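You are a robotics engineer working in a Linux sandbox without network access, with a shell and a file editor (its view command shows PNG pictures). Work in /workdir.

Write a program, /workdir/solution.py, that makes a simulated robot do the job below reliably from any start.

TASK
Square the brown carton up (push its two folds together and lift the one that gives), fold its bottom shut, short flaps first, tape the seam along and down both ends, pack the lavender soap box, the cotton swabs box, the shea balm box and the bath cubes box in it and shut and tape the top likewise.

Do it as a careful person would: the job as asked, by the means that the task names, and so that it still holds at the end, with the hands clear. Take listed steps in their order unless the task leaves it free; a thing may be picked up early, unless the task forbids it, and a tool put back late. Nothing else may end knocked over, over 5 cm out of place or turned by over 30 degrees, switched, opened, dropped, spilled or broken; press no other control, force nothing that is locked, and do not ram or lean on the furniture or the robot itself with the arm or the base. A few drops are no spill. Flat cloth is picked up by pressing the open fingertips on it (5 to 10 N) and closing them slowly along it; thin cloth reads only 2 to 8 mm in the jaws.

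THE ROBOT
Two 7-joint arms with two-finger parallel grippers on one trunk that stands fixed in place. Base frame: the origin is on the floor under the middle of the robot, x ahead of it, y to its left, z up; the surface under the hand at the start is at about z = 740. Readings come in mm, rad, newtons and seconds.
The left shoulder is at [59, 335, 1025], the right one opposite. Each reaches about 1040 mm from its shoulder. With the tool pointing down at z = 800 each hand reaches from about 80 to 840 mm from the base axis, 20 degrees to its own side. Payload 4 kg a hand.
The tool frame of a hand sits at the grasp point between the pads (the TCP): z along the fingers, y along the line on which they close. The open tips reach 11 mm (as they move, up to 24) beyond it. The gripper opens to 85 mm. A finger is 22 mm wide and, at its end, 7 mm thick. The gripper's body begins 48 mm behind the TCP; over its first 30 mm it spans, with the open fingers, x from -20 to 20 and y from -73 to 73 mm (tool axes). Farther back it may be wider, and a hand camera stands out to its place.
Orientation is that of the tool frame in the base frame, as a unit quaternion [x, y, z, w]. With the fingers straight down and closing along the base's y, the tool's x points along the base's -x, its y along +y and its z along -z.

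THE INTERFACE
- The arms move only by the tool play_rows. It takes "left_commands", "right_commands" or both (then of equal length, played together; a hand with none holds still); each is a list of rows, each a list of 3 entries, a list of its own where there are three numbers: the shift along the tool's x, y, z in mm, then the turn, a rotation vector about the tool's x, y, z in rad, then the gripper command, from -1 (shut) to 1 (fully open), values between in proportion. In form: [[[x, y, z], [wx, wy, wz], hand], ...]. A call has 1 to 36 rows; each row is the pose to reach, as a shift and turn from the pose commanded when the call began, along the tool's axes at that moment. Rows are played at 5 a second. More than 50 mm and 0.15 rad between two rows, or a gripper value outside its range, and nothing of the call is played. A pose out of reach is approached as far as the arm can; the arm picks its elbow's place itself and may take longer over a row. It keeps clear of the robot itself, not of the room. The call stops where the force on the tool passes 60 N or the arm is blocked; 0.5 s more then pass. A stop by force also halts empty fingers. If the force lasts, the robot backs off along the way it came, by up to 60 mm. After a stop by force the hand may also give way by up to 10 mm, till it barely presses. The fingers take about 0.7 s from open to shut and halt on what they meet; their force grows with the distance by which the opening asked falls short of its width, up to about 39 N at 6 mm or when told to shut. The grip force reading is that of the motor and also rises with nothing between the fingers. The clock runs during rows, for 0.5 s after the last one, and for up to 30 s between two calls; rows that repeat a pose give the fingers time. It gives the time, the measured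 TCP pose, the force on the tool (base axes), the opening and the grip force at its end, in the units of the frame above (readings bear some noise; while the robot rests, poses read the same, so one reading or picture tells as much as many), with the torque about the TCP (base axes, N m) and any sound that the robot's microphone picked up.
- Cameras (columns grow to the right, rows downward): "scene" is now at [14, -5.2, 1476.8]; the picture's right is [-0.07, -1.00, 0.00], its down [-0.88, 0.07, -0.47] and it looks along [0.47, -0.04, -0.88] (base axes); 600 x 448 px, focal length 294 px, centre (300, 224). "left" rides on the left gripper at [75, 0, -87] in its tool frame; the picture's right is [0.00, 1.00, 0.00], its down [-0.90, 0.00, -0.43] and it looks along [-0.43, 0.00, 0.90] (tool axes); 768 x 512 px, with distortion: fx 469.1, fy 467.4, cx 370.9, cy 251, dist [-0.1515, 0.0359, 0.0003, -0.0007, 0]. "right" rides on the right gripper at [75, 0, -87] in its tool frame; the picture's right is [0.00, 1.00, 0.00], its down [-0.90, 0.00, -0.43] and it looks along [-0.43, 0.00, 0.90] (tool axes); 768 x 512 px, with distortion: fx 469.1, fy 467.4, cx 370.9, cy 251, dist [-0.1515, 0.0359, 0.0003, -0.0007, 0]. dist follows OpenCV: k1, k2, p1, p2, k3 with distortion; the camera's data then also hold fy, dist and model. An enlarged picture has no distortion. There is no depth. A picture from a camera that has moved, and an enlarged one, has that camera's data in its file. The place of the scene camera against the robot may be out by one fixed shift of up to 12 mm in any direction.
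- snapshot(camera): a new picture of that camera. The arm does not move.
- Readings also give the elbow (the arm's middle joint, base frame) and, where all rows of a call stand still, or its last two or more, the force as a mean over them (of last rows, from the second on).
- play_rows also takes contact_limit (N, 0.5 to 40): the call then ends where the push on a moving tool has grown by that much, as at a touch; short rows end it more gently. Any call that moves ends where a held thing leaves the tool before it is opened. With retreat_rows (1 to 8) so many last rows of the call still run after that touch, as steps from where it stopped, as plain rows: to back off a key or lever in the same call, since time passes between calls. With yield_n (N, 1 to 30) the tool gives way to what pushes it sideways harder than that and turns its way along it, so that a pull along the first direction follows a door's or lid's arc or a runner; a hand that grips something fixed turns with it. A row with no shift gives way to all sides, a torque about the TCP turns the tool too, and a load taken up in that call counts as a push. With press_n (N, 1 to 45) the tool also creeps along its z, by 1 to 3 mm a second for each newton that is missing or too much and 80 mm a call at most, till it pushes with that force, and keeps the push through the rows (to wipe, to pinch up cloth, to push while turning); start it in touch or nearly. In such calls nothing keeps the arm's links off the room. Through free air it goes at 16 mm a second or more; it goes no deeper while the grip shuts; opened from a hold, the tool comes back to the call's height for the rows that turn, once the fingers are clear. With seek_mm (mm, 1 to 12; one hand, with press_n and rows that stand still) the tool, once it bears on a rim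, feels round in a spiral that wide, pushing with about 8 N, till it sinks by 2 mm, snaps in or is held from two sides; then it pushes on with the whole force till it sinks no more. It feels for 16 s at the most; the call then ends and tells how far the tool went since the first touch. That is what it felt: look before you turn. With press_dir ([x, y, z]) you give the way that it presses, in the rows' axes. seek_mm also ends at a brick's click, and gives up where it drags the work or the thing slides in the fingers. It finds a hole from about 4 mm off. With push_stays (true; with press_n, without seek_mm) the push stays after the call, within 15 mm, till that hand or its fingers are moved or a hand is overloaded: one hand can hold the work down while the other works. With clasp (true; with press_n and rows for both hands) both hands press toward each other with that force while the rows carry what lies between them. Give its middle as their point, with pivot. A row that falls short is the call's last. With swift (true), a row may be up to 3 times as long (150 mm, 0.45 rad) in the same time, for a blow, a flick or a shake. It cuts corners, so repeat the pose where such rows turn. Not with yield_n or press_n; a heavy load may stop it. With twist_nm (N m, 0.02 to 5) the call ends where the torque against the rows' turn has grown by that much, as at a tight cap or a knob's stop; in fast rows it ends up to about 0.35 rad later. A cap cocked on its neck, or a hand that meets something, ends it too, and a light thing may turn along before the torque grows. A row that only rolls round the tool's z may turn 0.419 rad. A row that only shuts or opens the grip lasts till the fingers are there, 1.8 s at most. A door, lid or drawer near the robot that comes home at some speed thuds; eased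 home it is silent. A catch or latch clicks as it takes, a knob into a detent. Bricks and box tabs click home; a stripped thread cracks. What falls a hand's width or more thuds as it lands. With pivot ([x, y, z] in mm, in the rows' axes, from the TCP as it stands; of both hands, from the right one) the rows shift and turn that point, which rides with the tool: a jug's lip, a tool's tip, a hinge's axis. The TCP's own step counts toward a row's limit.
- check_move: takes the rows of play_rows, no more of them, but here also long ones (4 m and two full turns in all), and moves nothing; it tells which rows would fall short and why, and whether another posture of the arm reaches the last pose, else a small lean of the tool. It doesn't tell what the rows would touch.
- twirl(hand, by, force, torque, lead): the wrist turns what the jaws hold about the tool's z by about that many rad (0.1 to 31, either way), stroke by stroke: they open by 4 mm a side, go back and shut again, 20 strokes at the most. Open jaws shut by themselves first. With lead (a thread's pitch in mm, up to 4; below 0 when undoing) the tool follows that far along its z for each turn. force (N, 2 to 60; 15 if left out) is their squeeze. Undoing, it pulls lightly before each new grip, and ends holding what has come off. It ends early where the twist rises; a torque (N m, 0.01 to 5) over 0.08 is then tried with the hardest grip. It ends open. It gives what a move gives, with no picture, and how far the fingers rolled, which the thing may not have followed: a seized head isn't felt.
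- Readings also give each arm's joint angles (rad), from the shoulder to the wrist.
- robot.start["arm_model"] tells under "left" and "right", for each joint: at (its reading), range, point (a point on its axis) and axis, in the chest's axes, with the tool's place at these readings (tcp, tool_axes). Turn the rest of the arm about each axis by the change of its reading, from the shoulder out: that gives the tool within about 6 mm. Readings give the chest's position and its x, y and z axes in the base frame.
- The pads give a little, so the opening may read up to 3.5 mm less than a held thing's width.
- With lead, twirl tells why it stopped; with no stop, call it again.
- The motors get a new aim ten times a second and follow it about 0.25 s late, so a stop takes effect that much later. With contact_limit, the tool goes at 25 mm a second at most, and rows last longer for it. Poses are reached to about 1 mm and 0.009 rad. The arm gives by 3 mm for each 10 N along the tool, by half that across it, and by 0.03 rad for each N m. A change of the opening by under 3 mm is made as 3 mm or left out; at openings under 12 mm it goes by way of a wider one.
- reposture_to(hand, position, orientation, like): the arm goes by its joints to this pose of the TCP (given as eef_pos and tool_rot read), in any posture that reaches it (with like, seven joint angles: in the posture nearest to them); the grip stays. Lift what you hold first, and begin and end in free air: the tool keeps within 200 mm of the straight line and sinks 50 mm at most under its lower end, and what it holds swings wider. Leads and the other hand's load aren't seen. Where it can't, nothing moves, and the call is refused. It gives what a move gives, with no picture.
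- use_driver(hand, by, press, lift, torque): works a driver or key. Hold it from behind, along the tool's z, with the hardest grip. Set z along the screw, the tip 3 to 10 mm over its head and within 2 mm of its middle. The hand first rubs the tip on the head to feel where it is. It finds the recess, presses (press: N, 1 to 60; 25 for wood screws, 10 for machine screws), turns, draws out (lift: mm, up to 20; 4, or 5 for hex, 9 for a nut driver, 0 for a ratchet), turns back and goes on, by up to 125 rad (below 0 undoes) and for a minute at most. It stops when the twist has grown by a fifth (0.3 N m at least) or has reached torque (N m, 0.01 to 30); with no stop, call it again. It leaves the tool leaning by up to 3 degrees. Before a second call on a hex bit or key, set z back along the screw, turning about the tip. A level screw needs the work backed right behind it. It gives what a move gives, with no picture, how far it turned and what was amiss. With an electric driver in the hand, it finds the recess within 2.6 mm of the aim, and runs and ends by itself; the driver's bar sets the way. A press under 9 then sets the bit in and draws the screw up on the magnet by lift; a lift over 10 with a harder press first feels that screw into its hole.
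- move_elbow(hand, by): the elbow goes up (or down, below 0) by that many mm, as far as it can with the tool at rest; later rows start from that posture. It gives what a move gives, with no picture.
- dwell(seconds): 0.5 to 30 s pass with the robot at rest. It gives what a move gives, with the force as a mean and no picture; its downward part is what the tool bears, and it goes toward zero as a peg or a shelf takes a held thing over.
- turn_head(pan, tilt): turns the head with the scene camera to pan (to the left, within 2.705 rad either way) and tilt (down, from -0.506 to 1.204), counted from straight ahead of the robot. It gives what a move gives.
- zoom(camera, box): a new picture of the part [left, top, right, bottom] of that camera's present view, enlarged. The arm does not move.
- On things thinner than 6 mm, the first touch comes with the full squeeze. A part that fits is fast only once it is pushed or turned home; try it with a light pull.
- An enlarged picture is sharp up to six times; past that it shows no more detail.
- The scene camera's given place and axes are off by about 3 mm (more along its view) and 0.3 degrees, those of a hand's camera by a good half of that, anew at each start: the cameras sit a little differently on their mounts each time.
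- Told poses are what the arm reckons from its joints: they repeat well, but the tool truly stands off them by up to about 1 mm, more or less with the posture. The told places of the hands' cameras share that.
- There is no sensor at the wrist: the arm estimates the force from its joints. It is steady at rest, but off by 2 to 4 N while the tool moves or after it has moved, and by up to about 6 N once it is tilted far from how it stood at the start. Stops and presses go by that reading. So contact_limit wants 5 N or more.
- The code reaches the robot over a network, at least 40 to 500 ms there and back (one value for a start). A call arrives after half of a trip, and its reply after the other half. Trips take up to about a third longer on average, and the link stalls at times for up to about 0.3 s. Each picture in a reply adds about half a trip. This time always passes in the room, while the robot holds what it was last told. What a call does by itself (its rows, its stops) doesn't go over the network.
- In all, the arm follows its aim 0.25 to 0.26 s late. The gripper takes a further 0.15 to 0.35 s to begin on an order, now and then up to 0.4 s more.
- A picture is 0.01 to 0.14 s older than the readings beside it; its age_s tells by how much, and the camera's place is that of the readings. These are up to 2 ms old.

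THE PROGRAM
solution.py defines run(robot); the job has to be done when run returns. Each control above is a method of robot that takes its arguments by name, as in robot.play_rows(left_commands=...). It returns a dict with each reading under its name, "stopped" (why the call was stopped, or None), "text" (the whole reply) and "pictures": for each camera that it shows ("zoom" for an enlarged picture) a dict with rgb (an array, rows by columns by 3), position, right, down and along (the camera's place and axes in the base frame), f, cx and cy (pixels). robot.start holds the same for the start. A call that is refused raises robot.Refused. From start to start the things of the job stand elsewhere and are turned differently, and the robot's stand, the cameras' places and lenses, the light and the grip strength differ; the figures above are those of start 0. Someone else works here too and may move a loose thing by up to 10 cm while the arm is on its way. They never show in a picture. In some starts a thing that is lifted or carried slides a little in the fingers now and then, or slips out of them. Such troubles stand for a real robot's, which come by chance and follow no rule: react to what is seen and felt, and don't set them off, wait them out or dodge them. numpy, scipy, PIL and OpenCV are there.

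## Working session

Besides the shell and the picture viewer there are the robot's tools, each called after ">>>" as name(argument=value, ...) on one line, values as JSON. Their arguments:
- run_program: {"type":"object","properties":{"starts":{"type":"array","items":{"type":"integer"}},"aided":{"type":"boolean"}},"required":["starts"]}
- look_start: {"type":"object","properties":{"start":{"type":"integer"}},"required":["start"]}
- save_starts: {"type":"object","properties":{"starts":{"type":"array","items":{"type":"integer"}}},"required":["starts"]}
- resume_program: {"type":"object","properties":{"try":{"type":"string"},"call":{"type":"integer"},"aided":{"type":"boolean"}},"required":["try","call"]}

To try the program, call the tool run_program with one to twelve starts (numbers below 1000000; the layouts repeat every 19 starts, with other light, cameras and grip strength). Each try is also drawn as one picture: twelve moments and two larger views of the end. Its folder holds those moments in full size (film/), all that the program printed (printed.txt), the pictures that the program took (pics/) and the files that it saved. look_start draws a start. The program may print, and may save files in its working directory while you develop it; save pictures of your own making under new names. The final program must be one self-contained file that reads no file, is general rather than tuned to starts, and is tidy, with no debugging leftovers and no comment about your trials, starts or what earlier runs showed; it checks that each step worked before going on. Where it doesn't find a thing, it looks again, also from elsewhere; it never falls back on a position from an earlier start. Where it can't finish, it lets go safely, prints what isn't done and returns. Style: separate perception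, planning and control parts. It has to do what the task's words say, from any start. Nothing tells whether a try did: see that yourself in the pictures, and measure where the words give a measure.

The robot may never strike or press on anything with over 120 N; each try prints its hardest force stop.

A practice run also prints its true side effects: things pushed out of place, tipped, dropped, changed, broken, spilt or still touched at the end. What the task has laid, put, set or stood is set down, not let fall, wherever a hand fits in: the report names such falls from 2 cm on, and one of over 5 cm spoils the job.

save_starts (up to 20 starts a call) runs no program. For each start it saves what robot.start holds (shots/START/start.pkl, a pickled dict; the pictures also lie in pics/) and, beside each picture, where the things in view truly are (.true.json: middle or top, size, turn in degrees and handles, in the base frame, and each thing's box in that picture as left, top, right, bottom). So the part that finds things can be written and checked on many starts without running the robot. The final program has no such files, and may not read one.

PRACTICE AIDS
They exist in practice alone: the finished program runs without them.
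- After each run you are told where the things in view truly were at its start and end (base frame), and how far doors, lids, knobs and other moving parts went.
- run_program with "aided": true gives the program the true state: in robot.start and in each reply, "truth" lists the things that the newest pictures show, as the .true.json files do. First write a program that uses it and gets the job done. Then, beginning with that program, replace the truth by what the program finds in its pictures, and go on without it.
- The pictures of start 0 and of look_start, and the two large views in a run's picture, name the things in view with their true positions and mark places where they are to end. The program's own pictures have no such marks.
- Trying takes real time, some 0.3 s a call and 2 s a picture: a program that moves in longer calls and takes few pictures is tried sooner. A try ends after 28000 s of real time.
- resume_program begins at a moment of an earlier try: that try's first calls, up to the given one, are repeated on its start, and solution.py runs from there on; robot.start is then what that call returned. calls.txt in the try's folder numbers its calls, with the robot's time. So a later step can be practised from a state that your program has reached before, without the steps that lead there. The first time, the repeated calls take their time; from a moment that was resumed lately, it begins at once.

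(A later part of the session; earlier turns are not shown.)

```bash
cd /workdir; cat dev/s/1_a_view.py dev/s/1_b_models.py
```

```text
# ======================================================================================
# Perception: models of the things are fitted to the edges and colours of pictures
# ======================================================================================

def rise(x, start, end):
    return np.clip((x - start) / (end - start), 0, 1)


def smooth(image, sigma):
    return cv2.GaussianBlur(image, (0, 0), sigma)


class View:
    """A picture with its camera, whose place may be corrected by a shift. Hulls of points hide parts of it."""

    # Hue, how far it may be off, and the saturations at which the colour sets in and is sure.
    COLOURS = {
        "kraft": (30, 14, 0.12, 0.25), "red": (3, 13, 0.42, 0.55), "orange": (24, 13, 0.52, 0.66),
        "purple": (280, 50, 0.08, 0.2), "teal": (168, 45, 0.08, 0.2), "pink": (352, 24, 0.12, 0.22),
    }

    def __init__(self, picture, shift=(0, 0, 0), hulls=()):
        self.rgb = np.asarray(picture["rgb"], np.float32)[..., :3]
        self.position = np.array(picture["position"], float) + shift
        self.axes = np.array([picture[name] for name in ("right", "down", "along")], float)
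        self.focal = np.array([picture["f"], picture.get("fy", picture["f"])], float)
        self.centre = np.array([picture["cx"], picture["cy"]], float) - 0.5
        self.distortion = np.array(picture.get("dist", np.zeros(5)), float)
        self.size = np.array(self.rgb.shape[1::-1])
        self.clear = np.zeros(self.rgb.shape[:2], np.float32)
        self.clear[3:-3, 3:-3] = 1
        self._maps = {}
        for points in hulls:
            if np.min((points - self.position) @ self.axes[2]) > 10:
                cv2.fillConvexPoly(self.clear, cv2.convexHull(np.int32(self.project(points))), 0)

    def project(self, points):
        """Columns and rows of points; those behind or far beside the camera land outside the picture."""
        local = (points - self.position) @ self.axes.T
        flat = np.clip(local[..., :2] / np.maximum(local[..., 2:], 1.0), -1.5, 1.5)
        if self.distortion.any():
            k1, k2, p1, p2, k3 = self.distortion
            x, y = flat[..., 0], flat[..., 1]
            r2 = x * x + y * y
            gain = 1 + r2 * (k1 + r2 * (k2 + r2 * k3))
            flat = np.stack([x * gain + 2 * p1 * x * y + p2 * (r2 + 2 * x * x),
                             y * gain + p1 * (r2 + 2 * y * y) + 2 * p2 * x * y], -1)
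        return self.centre + self.focal * flat

    def scale(self, point):
        """Pixels for each mm at a point."""
        return self.focal[0] / max(30.0, (point - self.position) @ self.axes[2])

    def _edges(self):
        """How distinct the edge at each pixel is (0 to 1), times the cosine and sine of twice its direction."""
        red, green, blue = np.log(smooth(self.rgb, 0.8) + 12).transpose(2, 0, 1)
        channels = np.dstack([(red + green + blue) / 3, smooth(red - green, 0.7), smooth(blue - green, 0.7)])
        dx, dy = (cv2.Sobel(channels, cv2.CV_32F, *order, scale=1 / 8) for order in ((1, 0), (0, 1)))
        turned = np.dstack([np.sum(dy * dy - dx * dx, -1), -2 * np.sum(dx * dy, -1)])
        strength = np.sqrt(np.linalg.norm(turned, axis=-1))
        around = smooth(strength, 3.5)
        peak = cv2.dilate(strength, np.ones((5, 5)))
        grain = max(0.004, 2 * np.median(strength))
        distinct = np.maximum(strength - 0.8 * around, 0) / (np.maximum(peak - 0.8 * around, 0) + grain)
        return turned * (distinct / (strength ** 2 + 1e-12))[..., None]

    def _colour(self, name):
        """How well each pixel has the colour (0 to 1)."""
        hue, saturation, value = cv2.split(cv2.cvtColor(smooth(self.rgb, 1.0) / 255, cv2.COLOR_RGB2HSV))
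        if name == "black":
            return rise(value, 0.36, 0.24)
        if name in ("grey", "paper"):
            wood = np.median(saturation[self._colour("kraft") > 0.9])
            return rise(saturation / wood, *((0.65, 0.45) if name == "grey" else (0.85, 0.65))) * rise(value, 0.2, 0.3)
        middle, spread, faint, sure = self.COLOURS[name]
        return rise(np.abs(wrap(hue - middle)), spread, 0.7 * spread) * rise(saturation, faint, sure) * rise(value, 0.08, 0.16)

    def _map(self, name, blur):
        """Edges or a colour, blurred by about so many pixels; the last channel tells where the picture is clear."""
        level = int(np.clip(np.round(2 * np.log2(max(blur, 0.5))), -2, 10))
        if name not in self._maps:
            found = self._edges() if name == "edges" else self._colour(name)[..., None]
            self._maps[name] = np.float32(np.dstack([found * self.clear[..., None], self.clear]))
        if (name, level) not in self._maps:
            image = smooth(self._maps[name], 2 ** (level / 2))
            if name == "edges":
                image[..., :2] *= np.hypot(1, 2 ** (level / 2) / 1.6)
                image[..., :2] /= np.maximum(1, np.linalg.norm(image[..., :2], axis=-1, keepdims=True))
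            self._maps[name, level] = image
        return self._maps[name, level]

    def sample(self, name, points, blur=0.0):
        """A map at rows of points."""
        return cv2.remap(self._map(name, blur), np.float32(self.project(points)), None, cv2.INTER_LINEAR)

    def edge_match(self, points, ahead, blur):
        """How well an edge runs from each point toward the one ahead (-1 to 1), and whether the point is clear."""
        step = self.project(ahead) - self.project(points)
        x, y = step[..., 0], step[..., 1]
        found = self.sample("edges", points, blur)
        return (found[..., 0] * (x * x - y * y) + found[..., 1] * 2 * x * y) / (x * x + y * y + 1e-9), found[..., 2]


@dataclass(frozen=True, eq=False)
class Slab:
    """A cuboid: a corner, its axes as columns, and its size along them."""
    corner: np.ndarray
    axes: np.ndarray
    size: tuple

    @staticmethod
    def spanning(x, y, z):
        low, high = np.array([x, y, z], float).T
        return Slab(low, np.eye(3), tuple(high - low))

    def at(self, shares):
        return self.corner + (np.array(shares, float) * self.size) @ self.axes.T

    def placed(self, origin, frame):
        return Slab(origin + frame @ self.corner, frame @ self.axes, self.size)

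    def corners(self):
        return self.at(list(itertools.product((0, 1), repeat=3)))

    def sides(self):
        """The twelve edges, as pairs of corners in shares of the size."""
        return [(a, b) for a, b in itertools.combinations(itertools.product((0, 1), repeat=3), 2)
                if np.abs(np.subtract(a, b)).sum() == 1]

    def edges(self, step):
        return np.concatenate([line(*self.at(pair), step) for pair in self.sides()])

    def spots(self, step):
        """Points on all faces, clear of the edges."""
        counts = np.maximum(1, np.round(np.array(self.size) / step))
        shares = [(np.arange(count) + 0.5) / count for count in counts]
        faces = [itertools.product(*shares[:i], (0, 1), *shares[i + 1:]) for i in range(3)]
        return self.at([share for face in faces for share in face])

    def hides(self, eye, points):
        start = (eye - self.corner) @ self.axes
        way = (points - eye) @ self.axes + 1e-9
        low, high = (0.3 - start) / way, (np.array(self.size) - 0.3 - start) / way
        enter, leave = np.minimum(low, high).max(-1), np.maximum(low, high).min(-1)
        return (enter < leave) & (enter < 1) & (leave > 0)


def line(a, b, step):
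    """Edge points from a to b, each with a point 1 mm further on."""
    count = int(np.linalg.norm(b - a) / step + 0.5)
    points = a + ((np.arange(count) + 0.5) / max(count, 1))[:, None] * (b - a)
    return np.stack([points, points + unit(b - a)], 1)


def circle(middle, radius, step):
    """Edge points round a level circle."""
    angles = np.linspace(0, 2 * np.pi, int(2 * np.pi * radius / step), endpoint=False)[:, None] + [0, 1 / radius]
    return middle + radius * np.stack([np.cos(angles), np.sin(angles), 0 * angles], -1)


def loop(corners, step):
    """Edge points round a polygon."""
    return np.concatenate([line(a, b, step) for a, b in zip(corners, np.roll(corners, -1, 0))])


def rectangle(half_x, half_y, z=0.0):
    return np.array([(-half_x, -half_y, z), (half_x, -half_y, z), (half_x, half_y, z), (-half_x, half_y, z)])


@dataclass(frozen=True, eq=False)
class Model:
    """A thing in its own frame: points on its edges, coloured spots, and the slabs that may hide them."""
    edges: np.ndarray
    spacing: float
    spots: dict
    slabs: list

    def seen_from(self, eye, screens=()):
        """The visible edge points, their weights, and the visible spots. Edges that lie close together share a weight."""
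        def seen(points):
            hidden = np.zeros(len(points), bool)
            for slab in [*self.slabs, *screens]:
                hidden |= slab.hides(eye, points)
            return ~hidden

        edges = self.edges[seen(self.edges[:, 0])]
        rays = (edges - eye) * np.linalg.norm(eye) / np.linalg.norm(edges - eye, axis=-1, keepdims=True)
        points, ways = rays[:, 0], rays[:, 1] - rays[:, 0]
        ways = ways / (np.linalg.norm(ways, axis=-1, keepdims=True) + 1e-9)
        along = ways @ points.T - np.sum(ways * points, -1, keepdims=True)
        across = np.sqrt(np.abs(distance.cdist(points, points, "sqeuclidean") - along ** 2))
        near = rise(np.abs(along), self.spacing, 0) * rise(across, self.spacing / 2, self.spacing / 4) * (ways @ ways.T) ** 2
        return edges, 1 / np.maximum(1, near.sum(1)), {name: spots[seen(spots)] for name, spots in self.spots.items()}


@dataclass(frozen=True, eq=False)
class Fit:
    """Three numbers that place a model, the evidence for it, and how well its visible edges and spots match (0 to 1)."""
    values: np.ndarray
    score: float
    edges: float
    colour: float
    seen: float

    @property
    def place(self):
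        return Place(*map(float, self.values))


def on_table(values, height=0.0):
    """Origins and frames for rows of (x, y, yaw)."""
    frames = Rotation.from_rotvec(np.radians(values[:, 2:]) * Z).as_matrix()
    return np.c_[values[:, :2], np.full(len(values), TABLE + height)], frames


class Fitter:
    """Searches for the three numbers that put a model on its picture; `placing` makes origins and frames of them."""

    EDGE_BAR, COLOUR_BAR = 0.2, 0.5     # what a visible point has to match to count in favour
    FINEST = 0.3

    def __init__(self, views, placing=on_table, screens=(), softness=0.5):
        self.views, self.placing, self.screens, self.softness = views, placing, screens, softness

    def _visible(self, model, values):
        (origin,), (frame,) = self.placing(values[None])
        screens = [slab.placed(-frame.T @ origin, frame.T) for slab in self.screens]
        return [model.seen_from(frame.T @ (view.position - origin), screens) for view in self.views]

    def _sums(self, parts, values, step):
        """For each row of values: the summed match and count of the edge points, then of the spots."""
        origins, frames = self.placing(values)
        origins, frames, thin = origins[:, None], frames.transpose(0, 2, 1), int(np.clip(step / 3, 1, 3))
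        sums = np.zeros((4, len(values)))
        for view, (edges, weights, colours) in zip(self.views, parts):
            blur = max(0.5 * step, self.softness) * view.scale(origins.mean((0, 1)))
            if len(edges):
                points, ahead = (edges[::thin, i] @ frames + origins for i in (0, 1))
                sums[:2] += thin * (np.array(view.edge_match(points, ahead, blur)) @ weights[::thin])
            for name, spots in colours.items():
                if len(spots):
                    sums[2:] += view.sample(name, spots @ frames + origins, blur).sum(1).T
        return sums

    def _best(self, parts, values, step, count=1):
        """The best rows of values that are not each other's neighbours."""
        sums = np.hstack([self._sums(parts, values[i:i + 1500], step) for i in range(0, len(values), 1500)])
        scores = sums[0] - self.EDGE_BAR * sums[1] + sums[2] - self.COLOUR_BAR * sums[3]
        fits = []
        for _ in range(count):
            i = scores.argmax()
            fits.append(Fit(values[i], scores[i], sums[0, i] / (sums[1, i] + 1), sums[2, i] / (sums[3, i] + 0.01), sums[1, i]))
            scores = np.where(np.linalg.norm(values - values[i], axis=1) < 2.5 * step, -np.inf, scores)
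        return fits

    def rate(self, model, values, step=FINEST):
        values = np.array(values, float)
        return self._best(self._visible(model, values), values[None], step)[0]

    def refine(self, model, values, steps, finest=FINEST):
        """Climb from the values with ever shorter steps; the first of the steps is in mm."""
        values, steps = np.array(values, float), np.array(steps, float)
        around = np.array(list(itertools.product((0, -1, 1), repeat=3)))
        parts = self._visible(model, values)
        while True:
            for _ in range(4):
                fit, = self._best(parts, values + around * steps, steps[0])
                values, before = fit.values, values
                if np.array_equal(values, before):
                    break
            if steps[0] <= finest:
                return self.rate(model, values, finest)
            steps /= 2

    def search(self, model, values, spans, steps, tries=5):
        """The best fit within the spans on either side of the values."""
        values, steps = np.array(values, float), np.array(steps, float)
        ranges = [step * np.arange(-round(span / step), round(span / step) + 1) for span, step in zip(spans, steps)]
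        starts = []
        for turns in np.array_split(ranges[2], 1 + int(np.ptp(ranges[2]) / 45)):
            grid = values + np.array(list(itertools.product(*ranges[:2], turns)))
            starts += self._best(self._visible(model, grid.mean(0)), grid, steps[0], tries)
        starts = [fit.values for fit in sorted(starts, key=lambda fit: -fit.score)[:tries]] + [values]
        best = max((self.refine(model, start, steps / 2, finest=1.3) for start in starts), key=lambda fit: fit.score)
        return self.refine(model, best.values, steps / max(steps[0], 2))


FLAP_INSET = 3.0        # a flap is this much shorter than its wall at each side
TRAY_HALF, TRAY_RIM = (100.0, 140.0), 12.0
LEAFLET_HALF, LEAFLET_UP, LEAFLET_DEPTH = (210.0, 148.5), unit(0.5 * Y + Z), 193.0
GUN_HEEL = GUN_HUB + (-25, 0, TAPE_HALF)        # the part of the roll that the hand's camera has in its view
BOX_COLOURS = dict(zip(GOODS, ("purple", "teal", "orange", "pink")))


@lru_cache(maxsize=256)
def carton_model(shape):
    """Four walls round an axis, with a flap at each end."""
    if shape.stand in ("tube", "lying"):
        side = 2 * HALF_SHORT * (cos(shape.wall) * X + sin(shape.wall) * Z)
        first, axis = -HALF_LONG * X + BOARD * Z, -Y
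        ends = ((90.0 * (shape.stand == "lying"),) * 3, (0.0, 0.0, 0.0))
    else:
        side = 2 * HALF_SHORT * (cos(shape.wall) * X + sin(shape.wall) * Y)
        first, axis = -HALF_LONG * X - side / 2 + (shape.rim - WALL / 2) * Z, Z
        ends = ((90.0 * (shape.stand == "upright"),) * 3, shape.flaps)
    corners = [first, first + 2 * HALF_LONG * X, first + 2 * HALF_LONG * X + side, first + side]
    slabs, edges = [], []

    def add(slab, skipped):
        slabs.append(slab)
        sides = [(a, b) for a, b in slab.sides() if not (a[1] == b[1] in skipped)]
        if shape == FLAT:
            sides = [(a, b) for a, b in sides if a[2] == b[2] == 1 and slab.axes[2, 2] > 0]
        edges.extend(line(*slab.at(pair), 10) for pair in sides)

    for i, (a, b) in enumerate(zip(corners, corners[1:] + corners[:1])):
        along, length = unit(b - a), np.linalg.norm(b - a)
        out, half = np.cross(along, axis), WALL / 2 - SHORT_DROP * (i % 2)
        angles = [flaps[(0, 2, 1, 2)[i]] for flaps in ends]
        add(Slab(a - half * axis, np.column_stack([along, axis, out]), (length, 2 * half, BOARD)),
            [end for end in (0, 1) if angles[end] < 15])
        for up, angle in zip((-axis, axis), angles):
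            frame = np.column_stack([along, cos(angle) * up - sin(angle) * out, cos(angle) * out + sin(angle) * up])
            add(Slab(a + half * up + FLAP_INSET * along, frame, (length - 2 * FLAP_INSET, FLAP, BOARD)),
                [0] * (angle < 15) + [1] * (angle > 88))
    slit = corners[3] + (BOARD - 1) * Z
    slits = np.vstack([line(slit + side * 54 * Y, slit + side * 118 * Y, 4)[:, 0] for side in (-1, 1)])
    return Model(np.concatenate(edges), 10, {"black": slits} if shape == FLAT else {}, slabs)


@lru_cache
def gun_model(step):
    """The roll with its hub and cap, the roller, the handle and the heel of the plate under them."""
    top, roller = GUN_HUB + TAPE_HALF * Z, GUN_ROLLER + TAPE_HALF * Z
    handle = Slab.spanning((-153, -22.5), (-27.5, -6), (-12, 12))
    roll = [Slab.spanning((-50, 50), (-17, 17), (-TAPE_HALF, TAPE_HALF)).placed(GUN_HUB, spin(Z, angle))
            for angle in range(0, 180, 36)]
    heel = np.array([(-27.5, -5, -29), (-27.5, 6.5, -29), (-10, 6.5, -29)])
    circles = [(top, ROLL_RADIUS), (top, 37.8), (top, 36), (top + 3.5 * Z, 13.8), (GUN_HUB - TAPE_HALF * Z, ROLL_RADIUS),
               (roller, ROLLER_RADIUS)]
    edges = [circle(*rim, step) for rim in circles] + [handle.edges(step), line(*heel[:2], step), line(*heel[1:], step)]
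    red = np.vstack([handle.spots(12)] + [circle(top + 4 * Z * (radius < 14), radius, 12)[:, 0] for radius in (8, 20, 31)])
    return Model(np.concatenate(edges), step, {"red": red, "black": circle(roller, 7, 5)[:, 0]}, [handle, *roll])


def tray_model():
    spots = {"grey": loop(rectangle(TRAY_HALF[0] - 10, TRAY_HALF[1] - 10, TRAY_FLOOR), 25)[:, 0],
             "kraft": loop(rectangle(TRAY_HALF[0] + 14, TRAY_HALF[1] + 14), 25)[:, 0]}
    return Model(loop(rectangle(*TRAY_HALF, TRAY_RIM), 8), 8, spots, [])


def leaflet_model():
    def upright(points):
        return points[..., :1] * X + (points[..., 1:2] + LEAFLET_HALF[1]) * LEAFLET_UP

    margin = loop(rectangle(LEAFLET_HALF[0] - 12, LEAFLET_HALF[1] - 12), 20)[:, 0]
    return Model(upright(loop(rectangle(*LEAFLET_HALF), 8)), 8, {"paper": upright(margin)}, [])


def table_edge_model():
    """A stretch of the table's front edge along y, with wood beyond it and the dark room before it."""
    edge = line(-350 * Y, 350 * Y, 8)
    return Model(edge, 8, {"kraft": edge[::2, 0] + 12 * X, "grey": edge[::2, 0] - 45 * X}, [])


def box_model(name, size):
    slab = Slab.spanning((-size[0] / 2, size[0] / 2), (-size[1] / 2, size[1] / 2), (0, size[2]))
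    return Model(slab.edges(4), 4, {BOX_COLOURS[name]: slab.spots(11)}, [slab])


def pads_model():
    """The outline of the open pads as the hand's camera sees them, in the tool's frame."""
    inner, outer, tip = FULL_GAP / 2, FULL_GAP / 2 + PAD_THICK, tip_length(FULL_GAP)
    corners = np.array([(PAD_HALF, outer, tip - 36), (PAD_HALF, outer, tip), (PAD_HALF, inner, tip),
                        (-PAD_HALF, inner, tip), (-PAD_HALF, inner, tip - 36)])
    edges = [line(a * (1, side, 1), b * (1, side, 1), 1) for a, b in zip(corners, corners[1:]) for side in (-1, 1)]
    return Model(np.concatenate(edges), 1, {}, [])


def ball(middle, radius):
    return middle + radius * np.array([unit(way) for way in itertools.product((-1, 0, 1), repeat=3) if any(way)])


def arm_hulls(joints, pose):
    """Sets of points whose hulls cover an arm, from the points of its joints and the pose of its hand."""
    half, tip = pose.gap / 2, tip_length(pose.gap)
    sections = [((half - 1, tip + 1), (half + 10, tip + 1), (half + 17, tip - 40), (half - 1, tip - 40)),
                ((half, tip - 36), (half + 19, tip - 36), (half / 3 + 62, half / 2 - 64), (76, -80), (half, -80)),
                ((-60, -60), (60, -60), (60, -110), (-60, -110))]
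    hulls = [np.array([(x, side * y, z) for y, z in section for x in (-depth, depth)])
             for section, depth in zip(sections, (13, 20, 21)) for side in (-1, 1)]
    hulls += [Slab.spanning((-55, 98), (-20, 20), (-165, -78)).corners(), Slab.spanning((-40, 78), (-49, 49), (-165, -100)).corners()]
    hulls = [pose.p + points @ pose.R.T for points in hulls]
    chain = [joints[1], joints[3], joints[5], pose.p - 160 * pose.R[:, 2]]
    for a, b, radius in zip(chain, chain[1:], (85, 75, 58)):
        stops = np.linspace(a, b, 5)
        hulls += [np.vstack([ball(p, radius), ball(q, radius)]) for p, q in zip(stops, stops[1:])]
    return hulls
```

```bash
cd /workdir; cat dev/s/1_c_find.py; cat dev/h.py
```

```text
def fit_carton(views, expected, shapes, reach, turn):
    """The best fit of the carton in one of the shapes, and that shape with its loose angles adjusted."""
    fitter, step = Fitter(views), 8 if reach < 60 else 11
    fit, shape = max(((fitter.search(carton_model(shape), expected.values, (reach, reach, turn), (step, step, step / 2.5)), shape)
                      for shape in shapes), key=lambda option: option[0].score)
    for step in (8, 8, 4, 4, 2, 1) * (shape != FLAT):
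        options = [(fitter.refine(carton_model(other), fit.values, max(step, 2) * np.array([1, 1, 0.4])), other)
                   for other in shape.variants(step)]
        fit, shape = max([(fit, shape)] + options, key=lambda option: option[0].score)
    return fit, shape


def camera_error(views, model, origin, frame, reach):
    """The fit of the shift that the camera needs to see a model where it is known to be."""
    def placing(shifts):
        return origin - shifts, np.tile(frame, (len(shifts), 1, 1))

    return Fitter(views, placing, softness=reach / 40).search(model, (0, 0, 0), [reach] * 3, [reach / 6] * 3)


def camera_mount(picture, pose):
    """Where a hand's camera sits in the tool's frame, from its picture of the open pads."""
    view = View(picture)
    fit = camera_error([view], pads_model(), pose.p, pose.R, 7)
    return pose.R.T @ (view.position + fit.values - pose.p) if fit.edges > 0.35 else HAND_CAMERA


def fit_lying_gun(view, expected, reach, turn, screens=()):
    fitter = Fitter([view], partial(on_table, height=GUN_PLANE), screens)
    return fitter.search(gun_model(5), expected.values, (reach, reach, turn), (10, 10, 6))


def fit_hold(view, pose, hold):
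    """How the gun sits in the fingers: they let it slide between them, and tip about the line on which they close.

    The numbers are the shift of the roll's heel from where it would be at the old grip, for one tilt after another.
    """
    def at_tilt(tilt, heel, reach):
        frame = GunHold.tilted(tilt).gun(pose)[1]

        def placing(heels):
            return pose.p + heels @ pose.R.T - frame @ GUN_HEEL, np.tile(frame, (len(heels), 1, 1))

        fitter = Fitter([view], placing, softness=0.3)
        if reach > 3:
            return fitter.search(gun_model(3), heel, (reach, 0, reach), (3, 3, 3), tries=2), tilt
        return fitter.refine(gun_model(3), heel, [reach] * 3, finest=0.15), tilt

    def best(options):
        return max(options, key=lambda option: option[0].score)

    fit, tilt = best(at_tilt(tilt, GunHold.tilted(tilt).R.T @ (GUN_HEEL - hold.p), 15) for tilt in range(-10, 60, 6))
    for step, count in ((2.0, 4), (0.5, 3)):
        fit, tilt = best([at_tilt(tilt + k * step, fit.values, step / 2) for k in range(-count, count + 1)])
    R = GunHold.tilted(tilt).R
    return fit, GunHold((GUN_HEEL - R @ fit.values) * (1, 0, 1) + GUN_GRIP[1] * Y, R)


def fit_box(view, expected, reach, turn, screens=()):
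    """The best fit of a box that lies as expected, but maybe elsewhere."""
    fitter = Fitter([view], partial(on_table, height=expected.base), screens)
    fit = fitter.search(box_model(expected.name, expected.size), expected.place.values, (reach, reach, turn), (7, 7, 10))
    return fit, replace(expected, place=fit.place)


# ---------------- development harness ----------------
import os, pickle, sys, time, traceback
exec(open('/workdir/dev/table_truth.py').read())
np.set_printoptions(precision=1, suppress=True, linewidth=200)
CFG = dict(RESUME=None, TO=99, TRUE=True, EXTRA=None)
exec(open('/workdir/dev/cfg.py').read(), CFG)


def where():
    f, o = sys._getframe(), []
    while f:
        if type(f.f_locals.get('self')).__name__ == 'Job' and f.f_code.co_name[0] != '<':
            o.append(f'{f.f_code.co_name}:{f.f_lineno}')
        f = f.f_back
    return '<'.join(o[:2])


class Proxy:
    def __init__(s, robot, start, n):
        s.r, s.start, s.n, s.Refused, s.job, s.truth, s.k = robot, start, n, robot.Refused, None, {}, 0
        s.log = open('log.txt', 'w')
        s.pending = None

    def flush(s):
        if s.pending and s.job:
            a, t = s.job.arms, s.pending
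            for h in t[1]:
                f = lambda v, d=1: ','.join(f'{x:.{d}f}' for x in v)
                t[0] += f' |{h[0]} {f(a.measured(h).p, 0)} e {f(a.give(h))} F {f(a.force(h), 0)}'
                if a.reading[h + '_gripper_force'] > 3: t[0] += f' op {a.opening(h)}/{a.reading[h + "_gripper_force"]:.0f}'
                if h == 'right' and 15 < a.opening(h) < 30: t[0] += f' T {f(a.torque(h), 2)}'
                t[0] += f' q {f(a.joints(h))}'
            s.log.write(t[0] + t[2] + '\n'); s.log.flush()
        s.pending = None

    def __getattr__(s, name):
        def call(**k):
            s.flush()
            try:
                r = getattr(s.r, name)(**k)
            except s.Refused as e:
                s.log.write(f'REFUSED {name} {where()} {e}\n'); print('REFUSED', name, where(), str(e)[:200]); raise
            s.n += 1
            known = ('time_s', 'left_', 'right_', 'chest', 'head pan')
            extra = [l for l in r['text'].splitlines() if l and not l.startswith(known) and 'joints allow' not in l] if name not in ('zoom', 'snapshot') else []
            extra = ' ## ' + ' / '.join(extra)[:260] if extra else ''
            hs = [h for h in HANDS if h + '_commands' in k or k.get('hand') == h]
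            s.pending = [f'{s.n} {r.get("time_s", 0):.0f}s {name[:4]} {where()}' + (f' by {k["by"]:.0f}' if 'by' in k else ''), hs, extra]
            if name in ('zoom', 'snapshot'):
                s.truth = {t['name']: t for t in r.get('truth', [])}
                s.k += 1
                s.shot = dict(n=s.n, where=where(), picture=r['pictures']['zoom' if name == 'zoom' else k['camera']], camera=k['camera'], truth=s.truth,
                              reading={a: b for a, b in s.job.arms.reading.items() if a not in ('pictures', 'truth', 'text')}, tag=getattr(s.job.sight, 'tag', None) if s.job else None)
                pickle.dump(s.shot, open(f'shot_{s.n:03d}.pkl', 'wb'))
                s.pending[2] = ' ' + angles(s.truth)
            return r
        return call


def angles(T):
    d = {''.join(x[0] for x in n.split()[2:]).upper(): int(t['now']) for n, t in T.items() if 'now' in t}
    o = ' '.join(f'{k}={v}' for k, v in sorted(d.items(), key=lambda kv: kv[0][1:] + kv[0]))
    if 'brown carton' in T: o += ' F%s y%s t%s' % tuple(T['brown carton'][k] for k in ('centre', 'yaw', 'tilt'))
    return o


def true_carton(T, memory):
    """(Place, Shape) from the truth list; memory keeps the angles of hidden parts."""
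    for n, t in T.items():
        if n.startswith('brown carton ') and 'now' in t: memory[n[13:]] = t['now']
    P = lambda k: np.array(T['brown carton' + k]['centre']) if 'brown carton' + k in T else None
    F, L, R, B = P(''), P(' left wall'), P(' right wall'), P(' back wall')
    ax = [t['axis'] for n, t in T.items() if n.startswith('brown carton ') and n.endswith('wall')]
    if not ax: return None
    wall = memory.get('left wall', memory.get('right wall', 180 - memory.get('back wall', 90)))
    if abs(ax[0][2]) < 0.7:
        stand = 'lying' if memory.get('front bottom flap', 0) > 70 or memory.get('back bottom flap', 0) > 70 else 'tube'
    else:
        stand = 'inverted' if max(p[2] for p in (F, L, R, B) if p is not None) > 830 else 'upright'
    if stand == 'tube' and F is not None and abs(wall) < 8:
        t = T['brown carton']; return Place(float(F[0]), float(F[1]), float(wrap(t['yaw'] + 90, 180) - 90)), FLAT
    if stand == 'tube':
        if L is not None and R is not None: u = unit((R - L) * [1, 1, 0])
        elif L is None and R is None: u = unit((B - F) * [1, 1, 0])
        else: u = unit((B - L) * [1, 1, 0]) if L is not None else unit((R - B) * [1, 1, 0])
        c = F if F is not None else (L + (110 - 75 * cos(wall)) * u if L is not None else R - (110 + 75 * cos(wall)) * u)
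        return Place(float(c[0]), float(c[1]), float(np.degrees(np.arctan2(u[1], u[0])))), (FLAT if wall < 8 else Shape('tube', wall))
    def part(side):
        for k in (' wall', ' bottom flap', ' top flap'):
            n = 'brown carton' if (side, k) == ('front', ' wall') else 'brown carton ' + side + k
            if n in T and (k == ' wall' or abs(T[n]['now']) < 1.5): return np.array(T[n]['centre'])
    F, B, L, R = map(part, ('front', 'back', 'left', 'right'))
    if L is not None and R is not None: c = (L + R) / 2; u = unit((R - L) * [1, 1, 0])
    elif F is not None and B is not None: c = (F + B) / 2; u = unit((c - L if L is not None else R - c) * [1, 1, 0])
    else:
        t = T['brown carton']; u = np.array([cos(t['yaw']), sin(t['yaw']), 0]); E = L if L is not None else R
        if (E - F) @ u * (1 if L is None else -1) < 0: u = -u
        c = E + (112 if L is not None else -112) * u
    place = Place(float(c[0]), float(c[1]), float(np.degrees(np.arctan2(u[1], u[0]))))
    flaps = (0.0, 0.0, 0.0)
    if stand != 'lying':
        end = ' bottom flap' if stand == 'inverted' else ' top flap'
        front_near = (F - c) @ place.w < 0 if F is not None else (B - c) @ place.w > 0
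        f, b = memory.get('front' + end, 0), memory.get('back' + end, 0)
        flaps = ((f, b) if front_near else (b, f)) + (min(memory.get('left' + end, 0), memory.get('right' + end, 0)),)
    return place, Shape(stand, 90.0, flaps)


class TruthSight:
    def __init__(s, robot, arms):
        s.r, s.arms, s.tag, s.memory = robot, arms, None, {}
        s.table = object.__new__(TruthTable)

    def zoom(s, middle, half):
        v = View(s.scene); c = v.project(middle); r = half * v.focal[0] / np.linalg.norm(middle - v.position); W, H = v.size
        r = min(r, H / 2)
        c = np.clip(c, [r * W / H, r], [W - r * W / H, H - r])
        s.r.zoom(camera='scene', box=[int(c[0] - r * W / H), int(c[1] - r), int(c[0] + r * W / H), int(c[1] + r)])

    def survey(s, attempt):
        s.tag = ('survey',)
        s.r.turn_head(pan=-0.3, tilt=1.0)
        s.scene = s.r.snapshot(camera='scene')['pictures']['scene']
        flat = true_carton(s.r.truth, s.memory)[0]
        L = min(pickle.load(open('/workdir/dev/layouts.pkl', 'rb')), key=lambda L: np.hypot(*(L['carton'][0][:2] - [flat.x, flat.y])) + abs(wrap(L['carton'][1] - flat.yaw)))
        s.table.__dict__.update(truth_table(L).__dict__)
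        s.zoom(np.array([500, 50, TABLE]), 330); s.zoom(np.array([480, -420, TABLE]), 360)
        s.tag = ('carton', freeze(flat), [freeze(FLAT)])
        s.zoom(flat.at(75), 240)
        return flat, Place(*L['gun'])

    def map_table(s, carton, shape):
        if shape.stand != 'tube':
            s.tag = ('map', freeze(carton), freeze(shape))
            s.r.snapshot(camera='scene')

    def carton(s, expected, shapes, word='carton'):
        s.tag = (word, freeze(expected), [freeze(x) for x in shapes])
        s.zoom(expected.at(75, 0, 0) if shapes[0] == FLAT else expected.at(0, 0, 110), 240)
        got = true_carton(s.r.truth, s.memory)
        if got is None:
            print(word, 'hidden'); return expected, shapes[0]
        off = got[0].frame.T[:2] @ (got[0].at() - expected.at())
        if np.abs(off).max() > 6 or abs(wrap(got[0].yaw - expected.yaw)) > 2.5 or (word == 'carton' and got[1].stand == 'tube' and got[1] != FLAT):
            print(f'{word} {where()} {got[1].stand} {got[1].wall:.0f} off {off} {wrap(got[0].yaw - expected.yaw):.1f}')
        return got

    def align(s, place, shape, hands):
        got = s.carton(place, [shape], 'align')[0]
        for h in hands: s.r.snapshot(camera=h)
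        return got

    def carton_moved(s, place, shape):
        return not s.carton(place, [shape], 'moved')[0].near(place, 6, 3)

    def gun(s, expected):
        if 'red tape gun' not in s.r.truth: s.r.snapshot(camera='scene')
        t = s.r.truth['red tape gun']; got = Place(*t['centre'][:2], t['yaw'])
        if not got.near(expected, 8, 4): print('gun off', got.at() - expected.at(), wrap(got.yaw - expected.yaw), t['tilt'])
        return got

    def find_gun(s, expected, carton, shape):
        s.tag = ('find_gun', freeze(expected), freeze(carton), freeze(shape))
        s.zoom(expected.at(), 220)
        return s.gun(expected)

    def lying_gun(s, expected):
        s.tag = ('gun', freeze(expected))
        s.r.snapshot(camera='right')
        return s.gun(expected)

    def held_gun(s, hold):
        s.tag = ('held', hold.p, hold.R)
        s.r.snapshot(camera='right')
        t, m = s.r.truth['red tape gun'], s.arms.measured('right')
        c, h = m.R.T @ (t['centre'] - m.p), m.R.T @ (t['handles'][0] - m.p)
        tilt = np.degrees(np.arctan2((c - h)[2], (c - h)[0])); R = leaning(-X, tilt, X)
        p = -R @ c; p[1] = GUN_GRIP[1]
        if np.linalg.norm(p - hold.p) > 2.5 or abs(R[0, 2] - hold.R[0, 2]) > 0.03: print('held', p, round(tilt, 1))
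        return GunHold(p, R)

    def untaped(s, carton, rim):
        s.tag = ('tape', freeze(carton), rim)
        s.r.snapshot(camera='left')
        s.r.snapshot(camera='right')

    def true_box(s, name):
        if name not in s.r.truth: s.r.snapshot(camera='scene')
        t = s.r.truth[name]
        if t['tilt'] > 10: print(name, 'tilt', t['tilt'])
        return Box(name, Place(*t['centre'][:2], t['yaw']), GOODS[name], t['foot_top_z'][0] - TABLE)

    def find_box(s, name, carton):
        s.tag = ('find_box', name, freeze(carton))
        s.zoom(np.array([490, 260, TABLE]), 230)
        return s.true_box(name)

    def box(s, box):
        s.tag = ('box', box.name, freeze(box))
        s.r.snapshot(camera='left')
        got = s.true_box(box.name)
        if got.place.distance(box.place) > 8: print(box.name, 'off', got.place.at() - box.place.at())
        return got


KINDS = ('Place', 'Pose', 'GunHold', 'Shape', 'Box', 'TruthTable', 'Table')


def freeze(v):
    if type(v).__name__ in KINDS: return ('@' + type(v).__name__, freeze(dict(v.__dict__)))
    if isinstance(v, dict): return {k: freeze(x) for k, x in v.items()}
    if isinstance(v, list): return [freeze(x) for x in v]
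    return v


def thaw(v):
    if isinstance(v, tuple) and v and isinstance(v[0], str) and v[0][:1] == '@':
        o = object.__new__(globals()[v[0][1:]]); o.__dict__.update(thaw(v[1])); return o
    if isinstance(v, dict): return {k: thaw(x) for k, x in v.items()}
    if isinstance(v, list): return [thaw(x) for x in v]
    return v


def run(robot):
    global Sight
    if CFG['TRUE']: Sight = TruthSight
    elif 'watch' in globals(): watch(Sight)
    saved = pickle.load(open('/workdir/runs/' + CFG['RESUME'], 'rb')) if robot.start['time_s'] > 0 else None
    start = saved['start'] if saved else {k: v for k, v in robot.start.items()}
    proxy = Proxy(robot, start, saved['calls'] if saved else 0)
    job = proxy.job = Job(proxy)
    first = 0
    if saved:
        job.__dict__.update(thaw(saved['job'])); job.sight.__dict__.update(thaw(saved['sight']))
        job.arms.told, job.arms.held, job.arms.reading, job.planner.table, first = thaw(saved['told']), saved['held'], robot.start, job.sight.table, saved['step']
    t0, marks, let_go = time.time(), [], job.let_go

    def loud():
        e = sys.exc_info()[1]
        print(f'TROUBLE call {proxy.n}', str(e)[:150], [f'{f.name}:{f.lineno}' for f in traceback.extract_tb(e.__traceback__)][1:][-3:])
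        let_go()
    job.let_go = loud
    job.ATTEMPTS = CFG.get('ATTEMPTS', 3)
    try:
        for k, (name, step) in list(enumerate(job.steps()))[first:CFG['TO']]:
            job.do(step)
            keep = lambda o, skip: freeze({a: b for a, b in o.__dict__.items() if a not in skip})
            pickle.dump(dict(start={a: b for a, b in start.items() if a != 'pictures'}, calls=proxy.n, step=k + 1, told=freeze(job.arms.told), held=job.arms.held,
                             job=keep(job, ('arms', 'sight', 'planner', 'let_go')), sight=keep(job.sight, ('r', 'robot', 'arms', 'models'))), open(f's{k + 1}.pkl', 'wb'))
            marks.append(f's{k + 1}={proxy.n}')
        if CFG['EXTRA']:
            globals().update(job=job, arms=job.arms, robot=proxy); exec(open('/workdir/dev/' + CFG['EXTRA']).read(), globals())
    except Exception as e:
        print('FAILED', type(e).__name__, e, [f'{f.name}:{f.lineno}' for f in traceback.extract_tb(e.__traceback__)][-6:])
        proxy.snapshot(camera='scene')
    proxy.flush()
    open('marks.txt', 'w').write(' '.join(marks))
    print(*marks[-2:], f'{time.time() - t0:.0f}s real')
```

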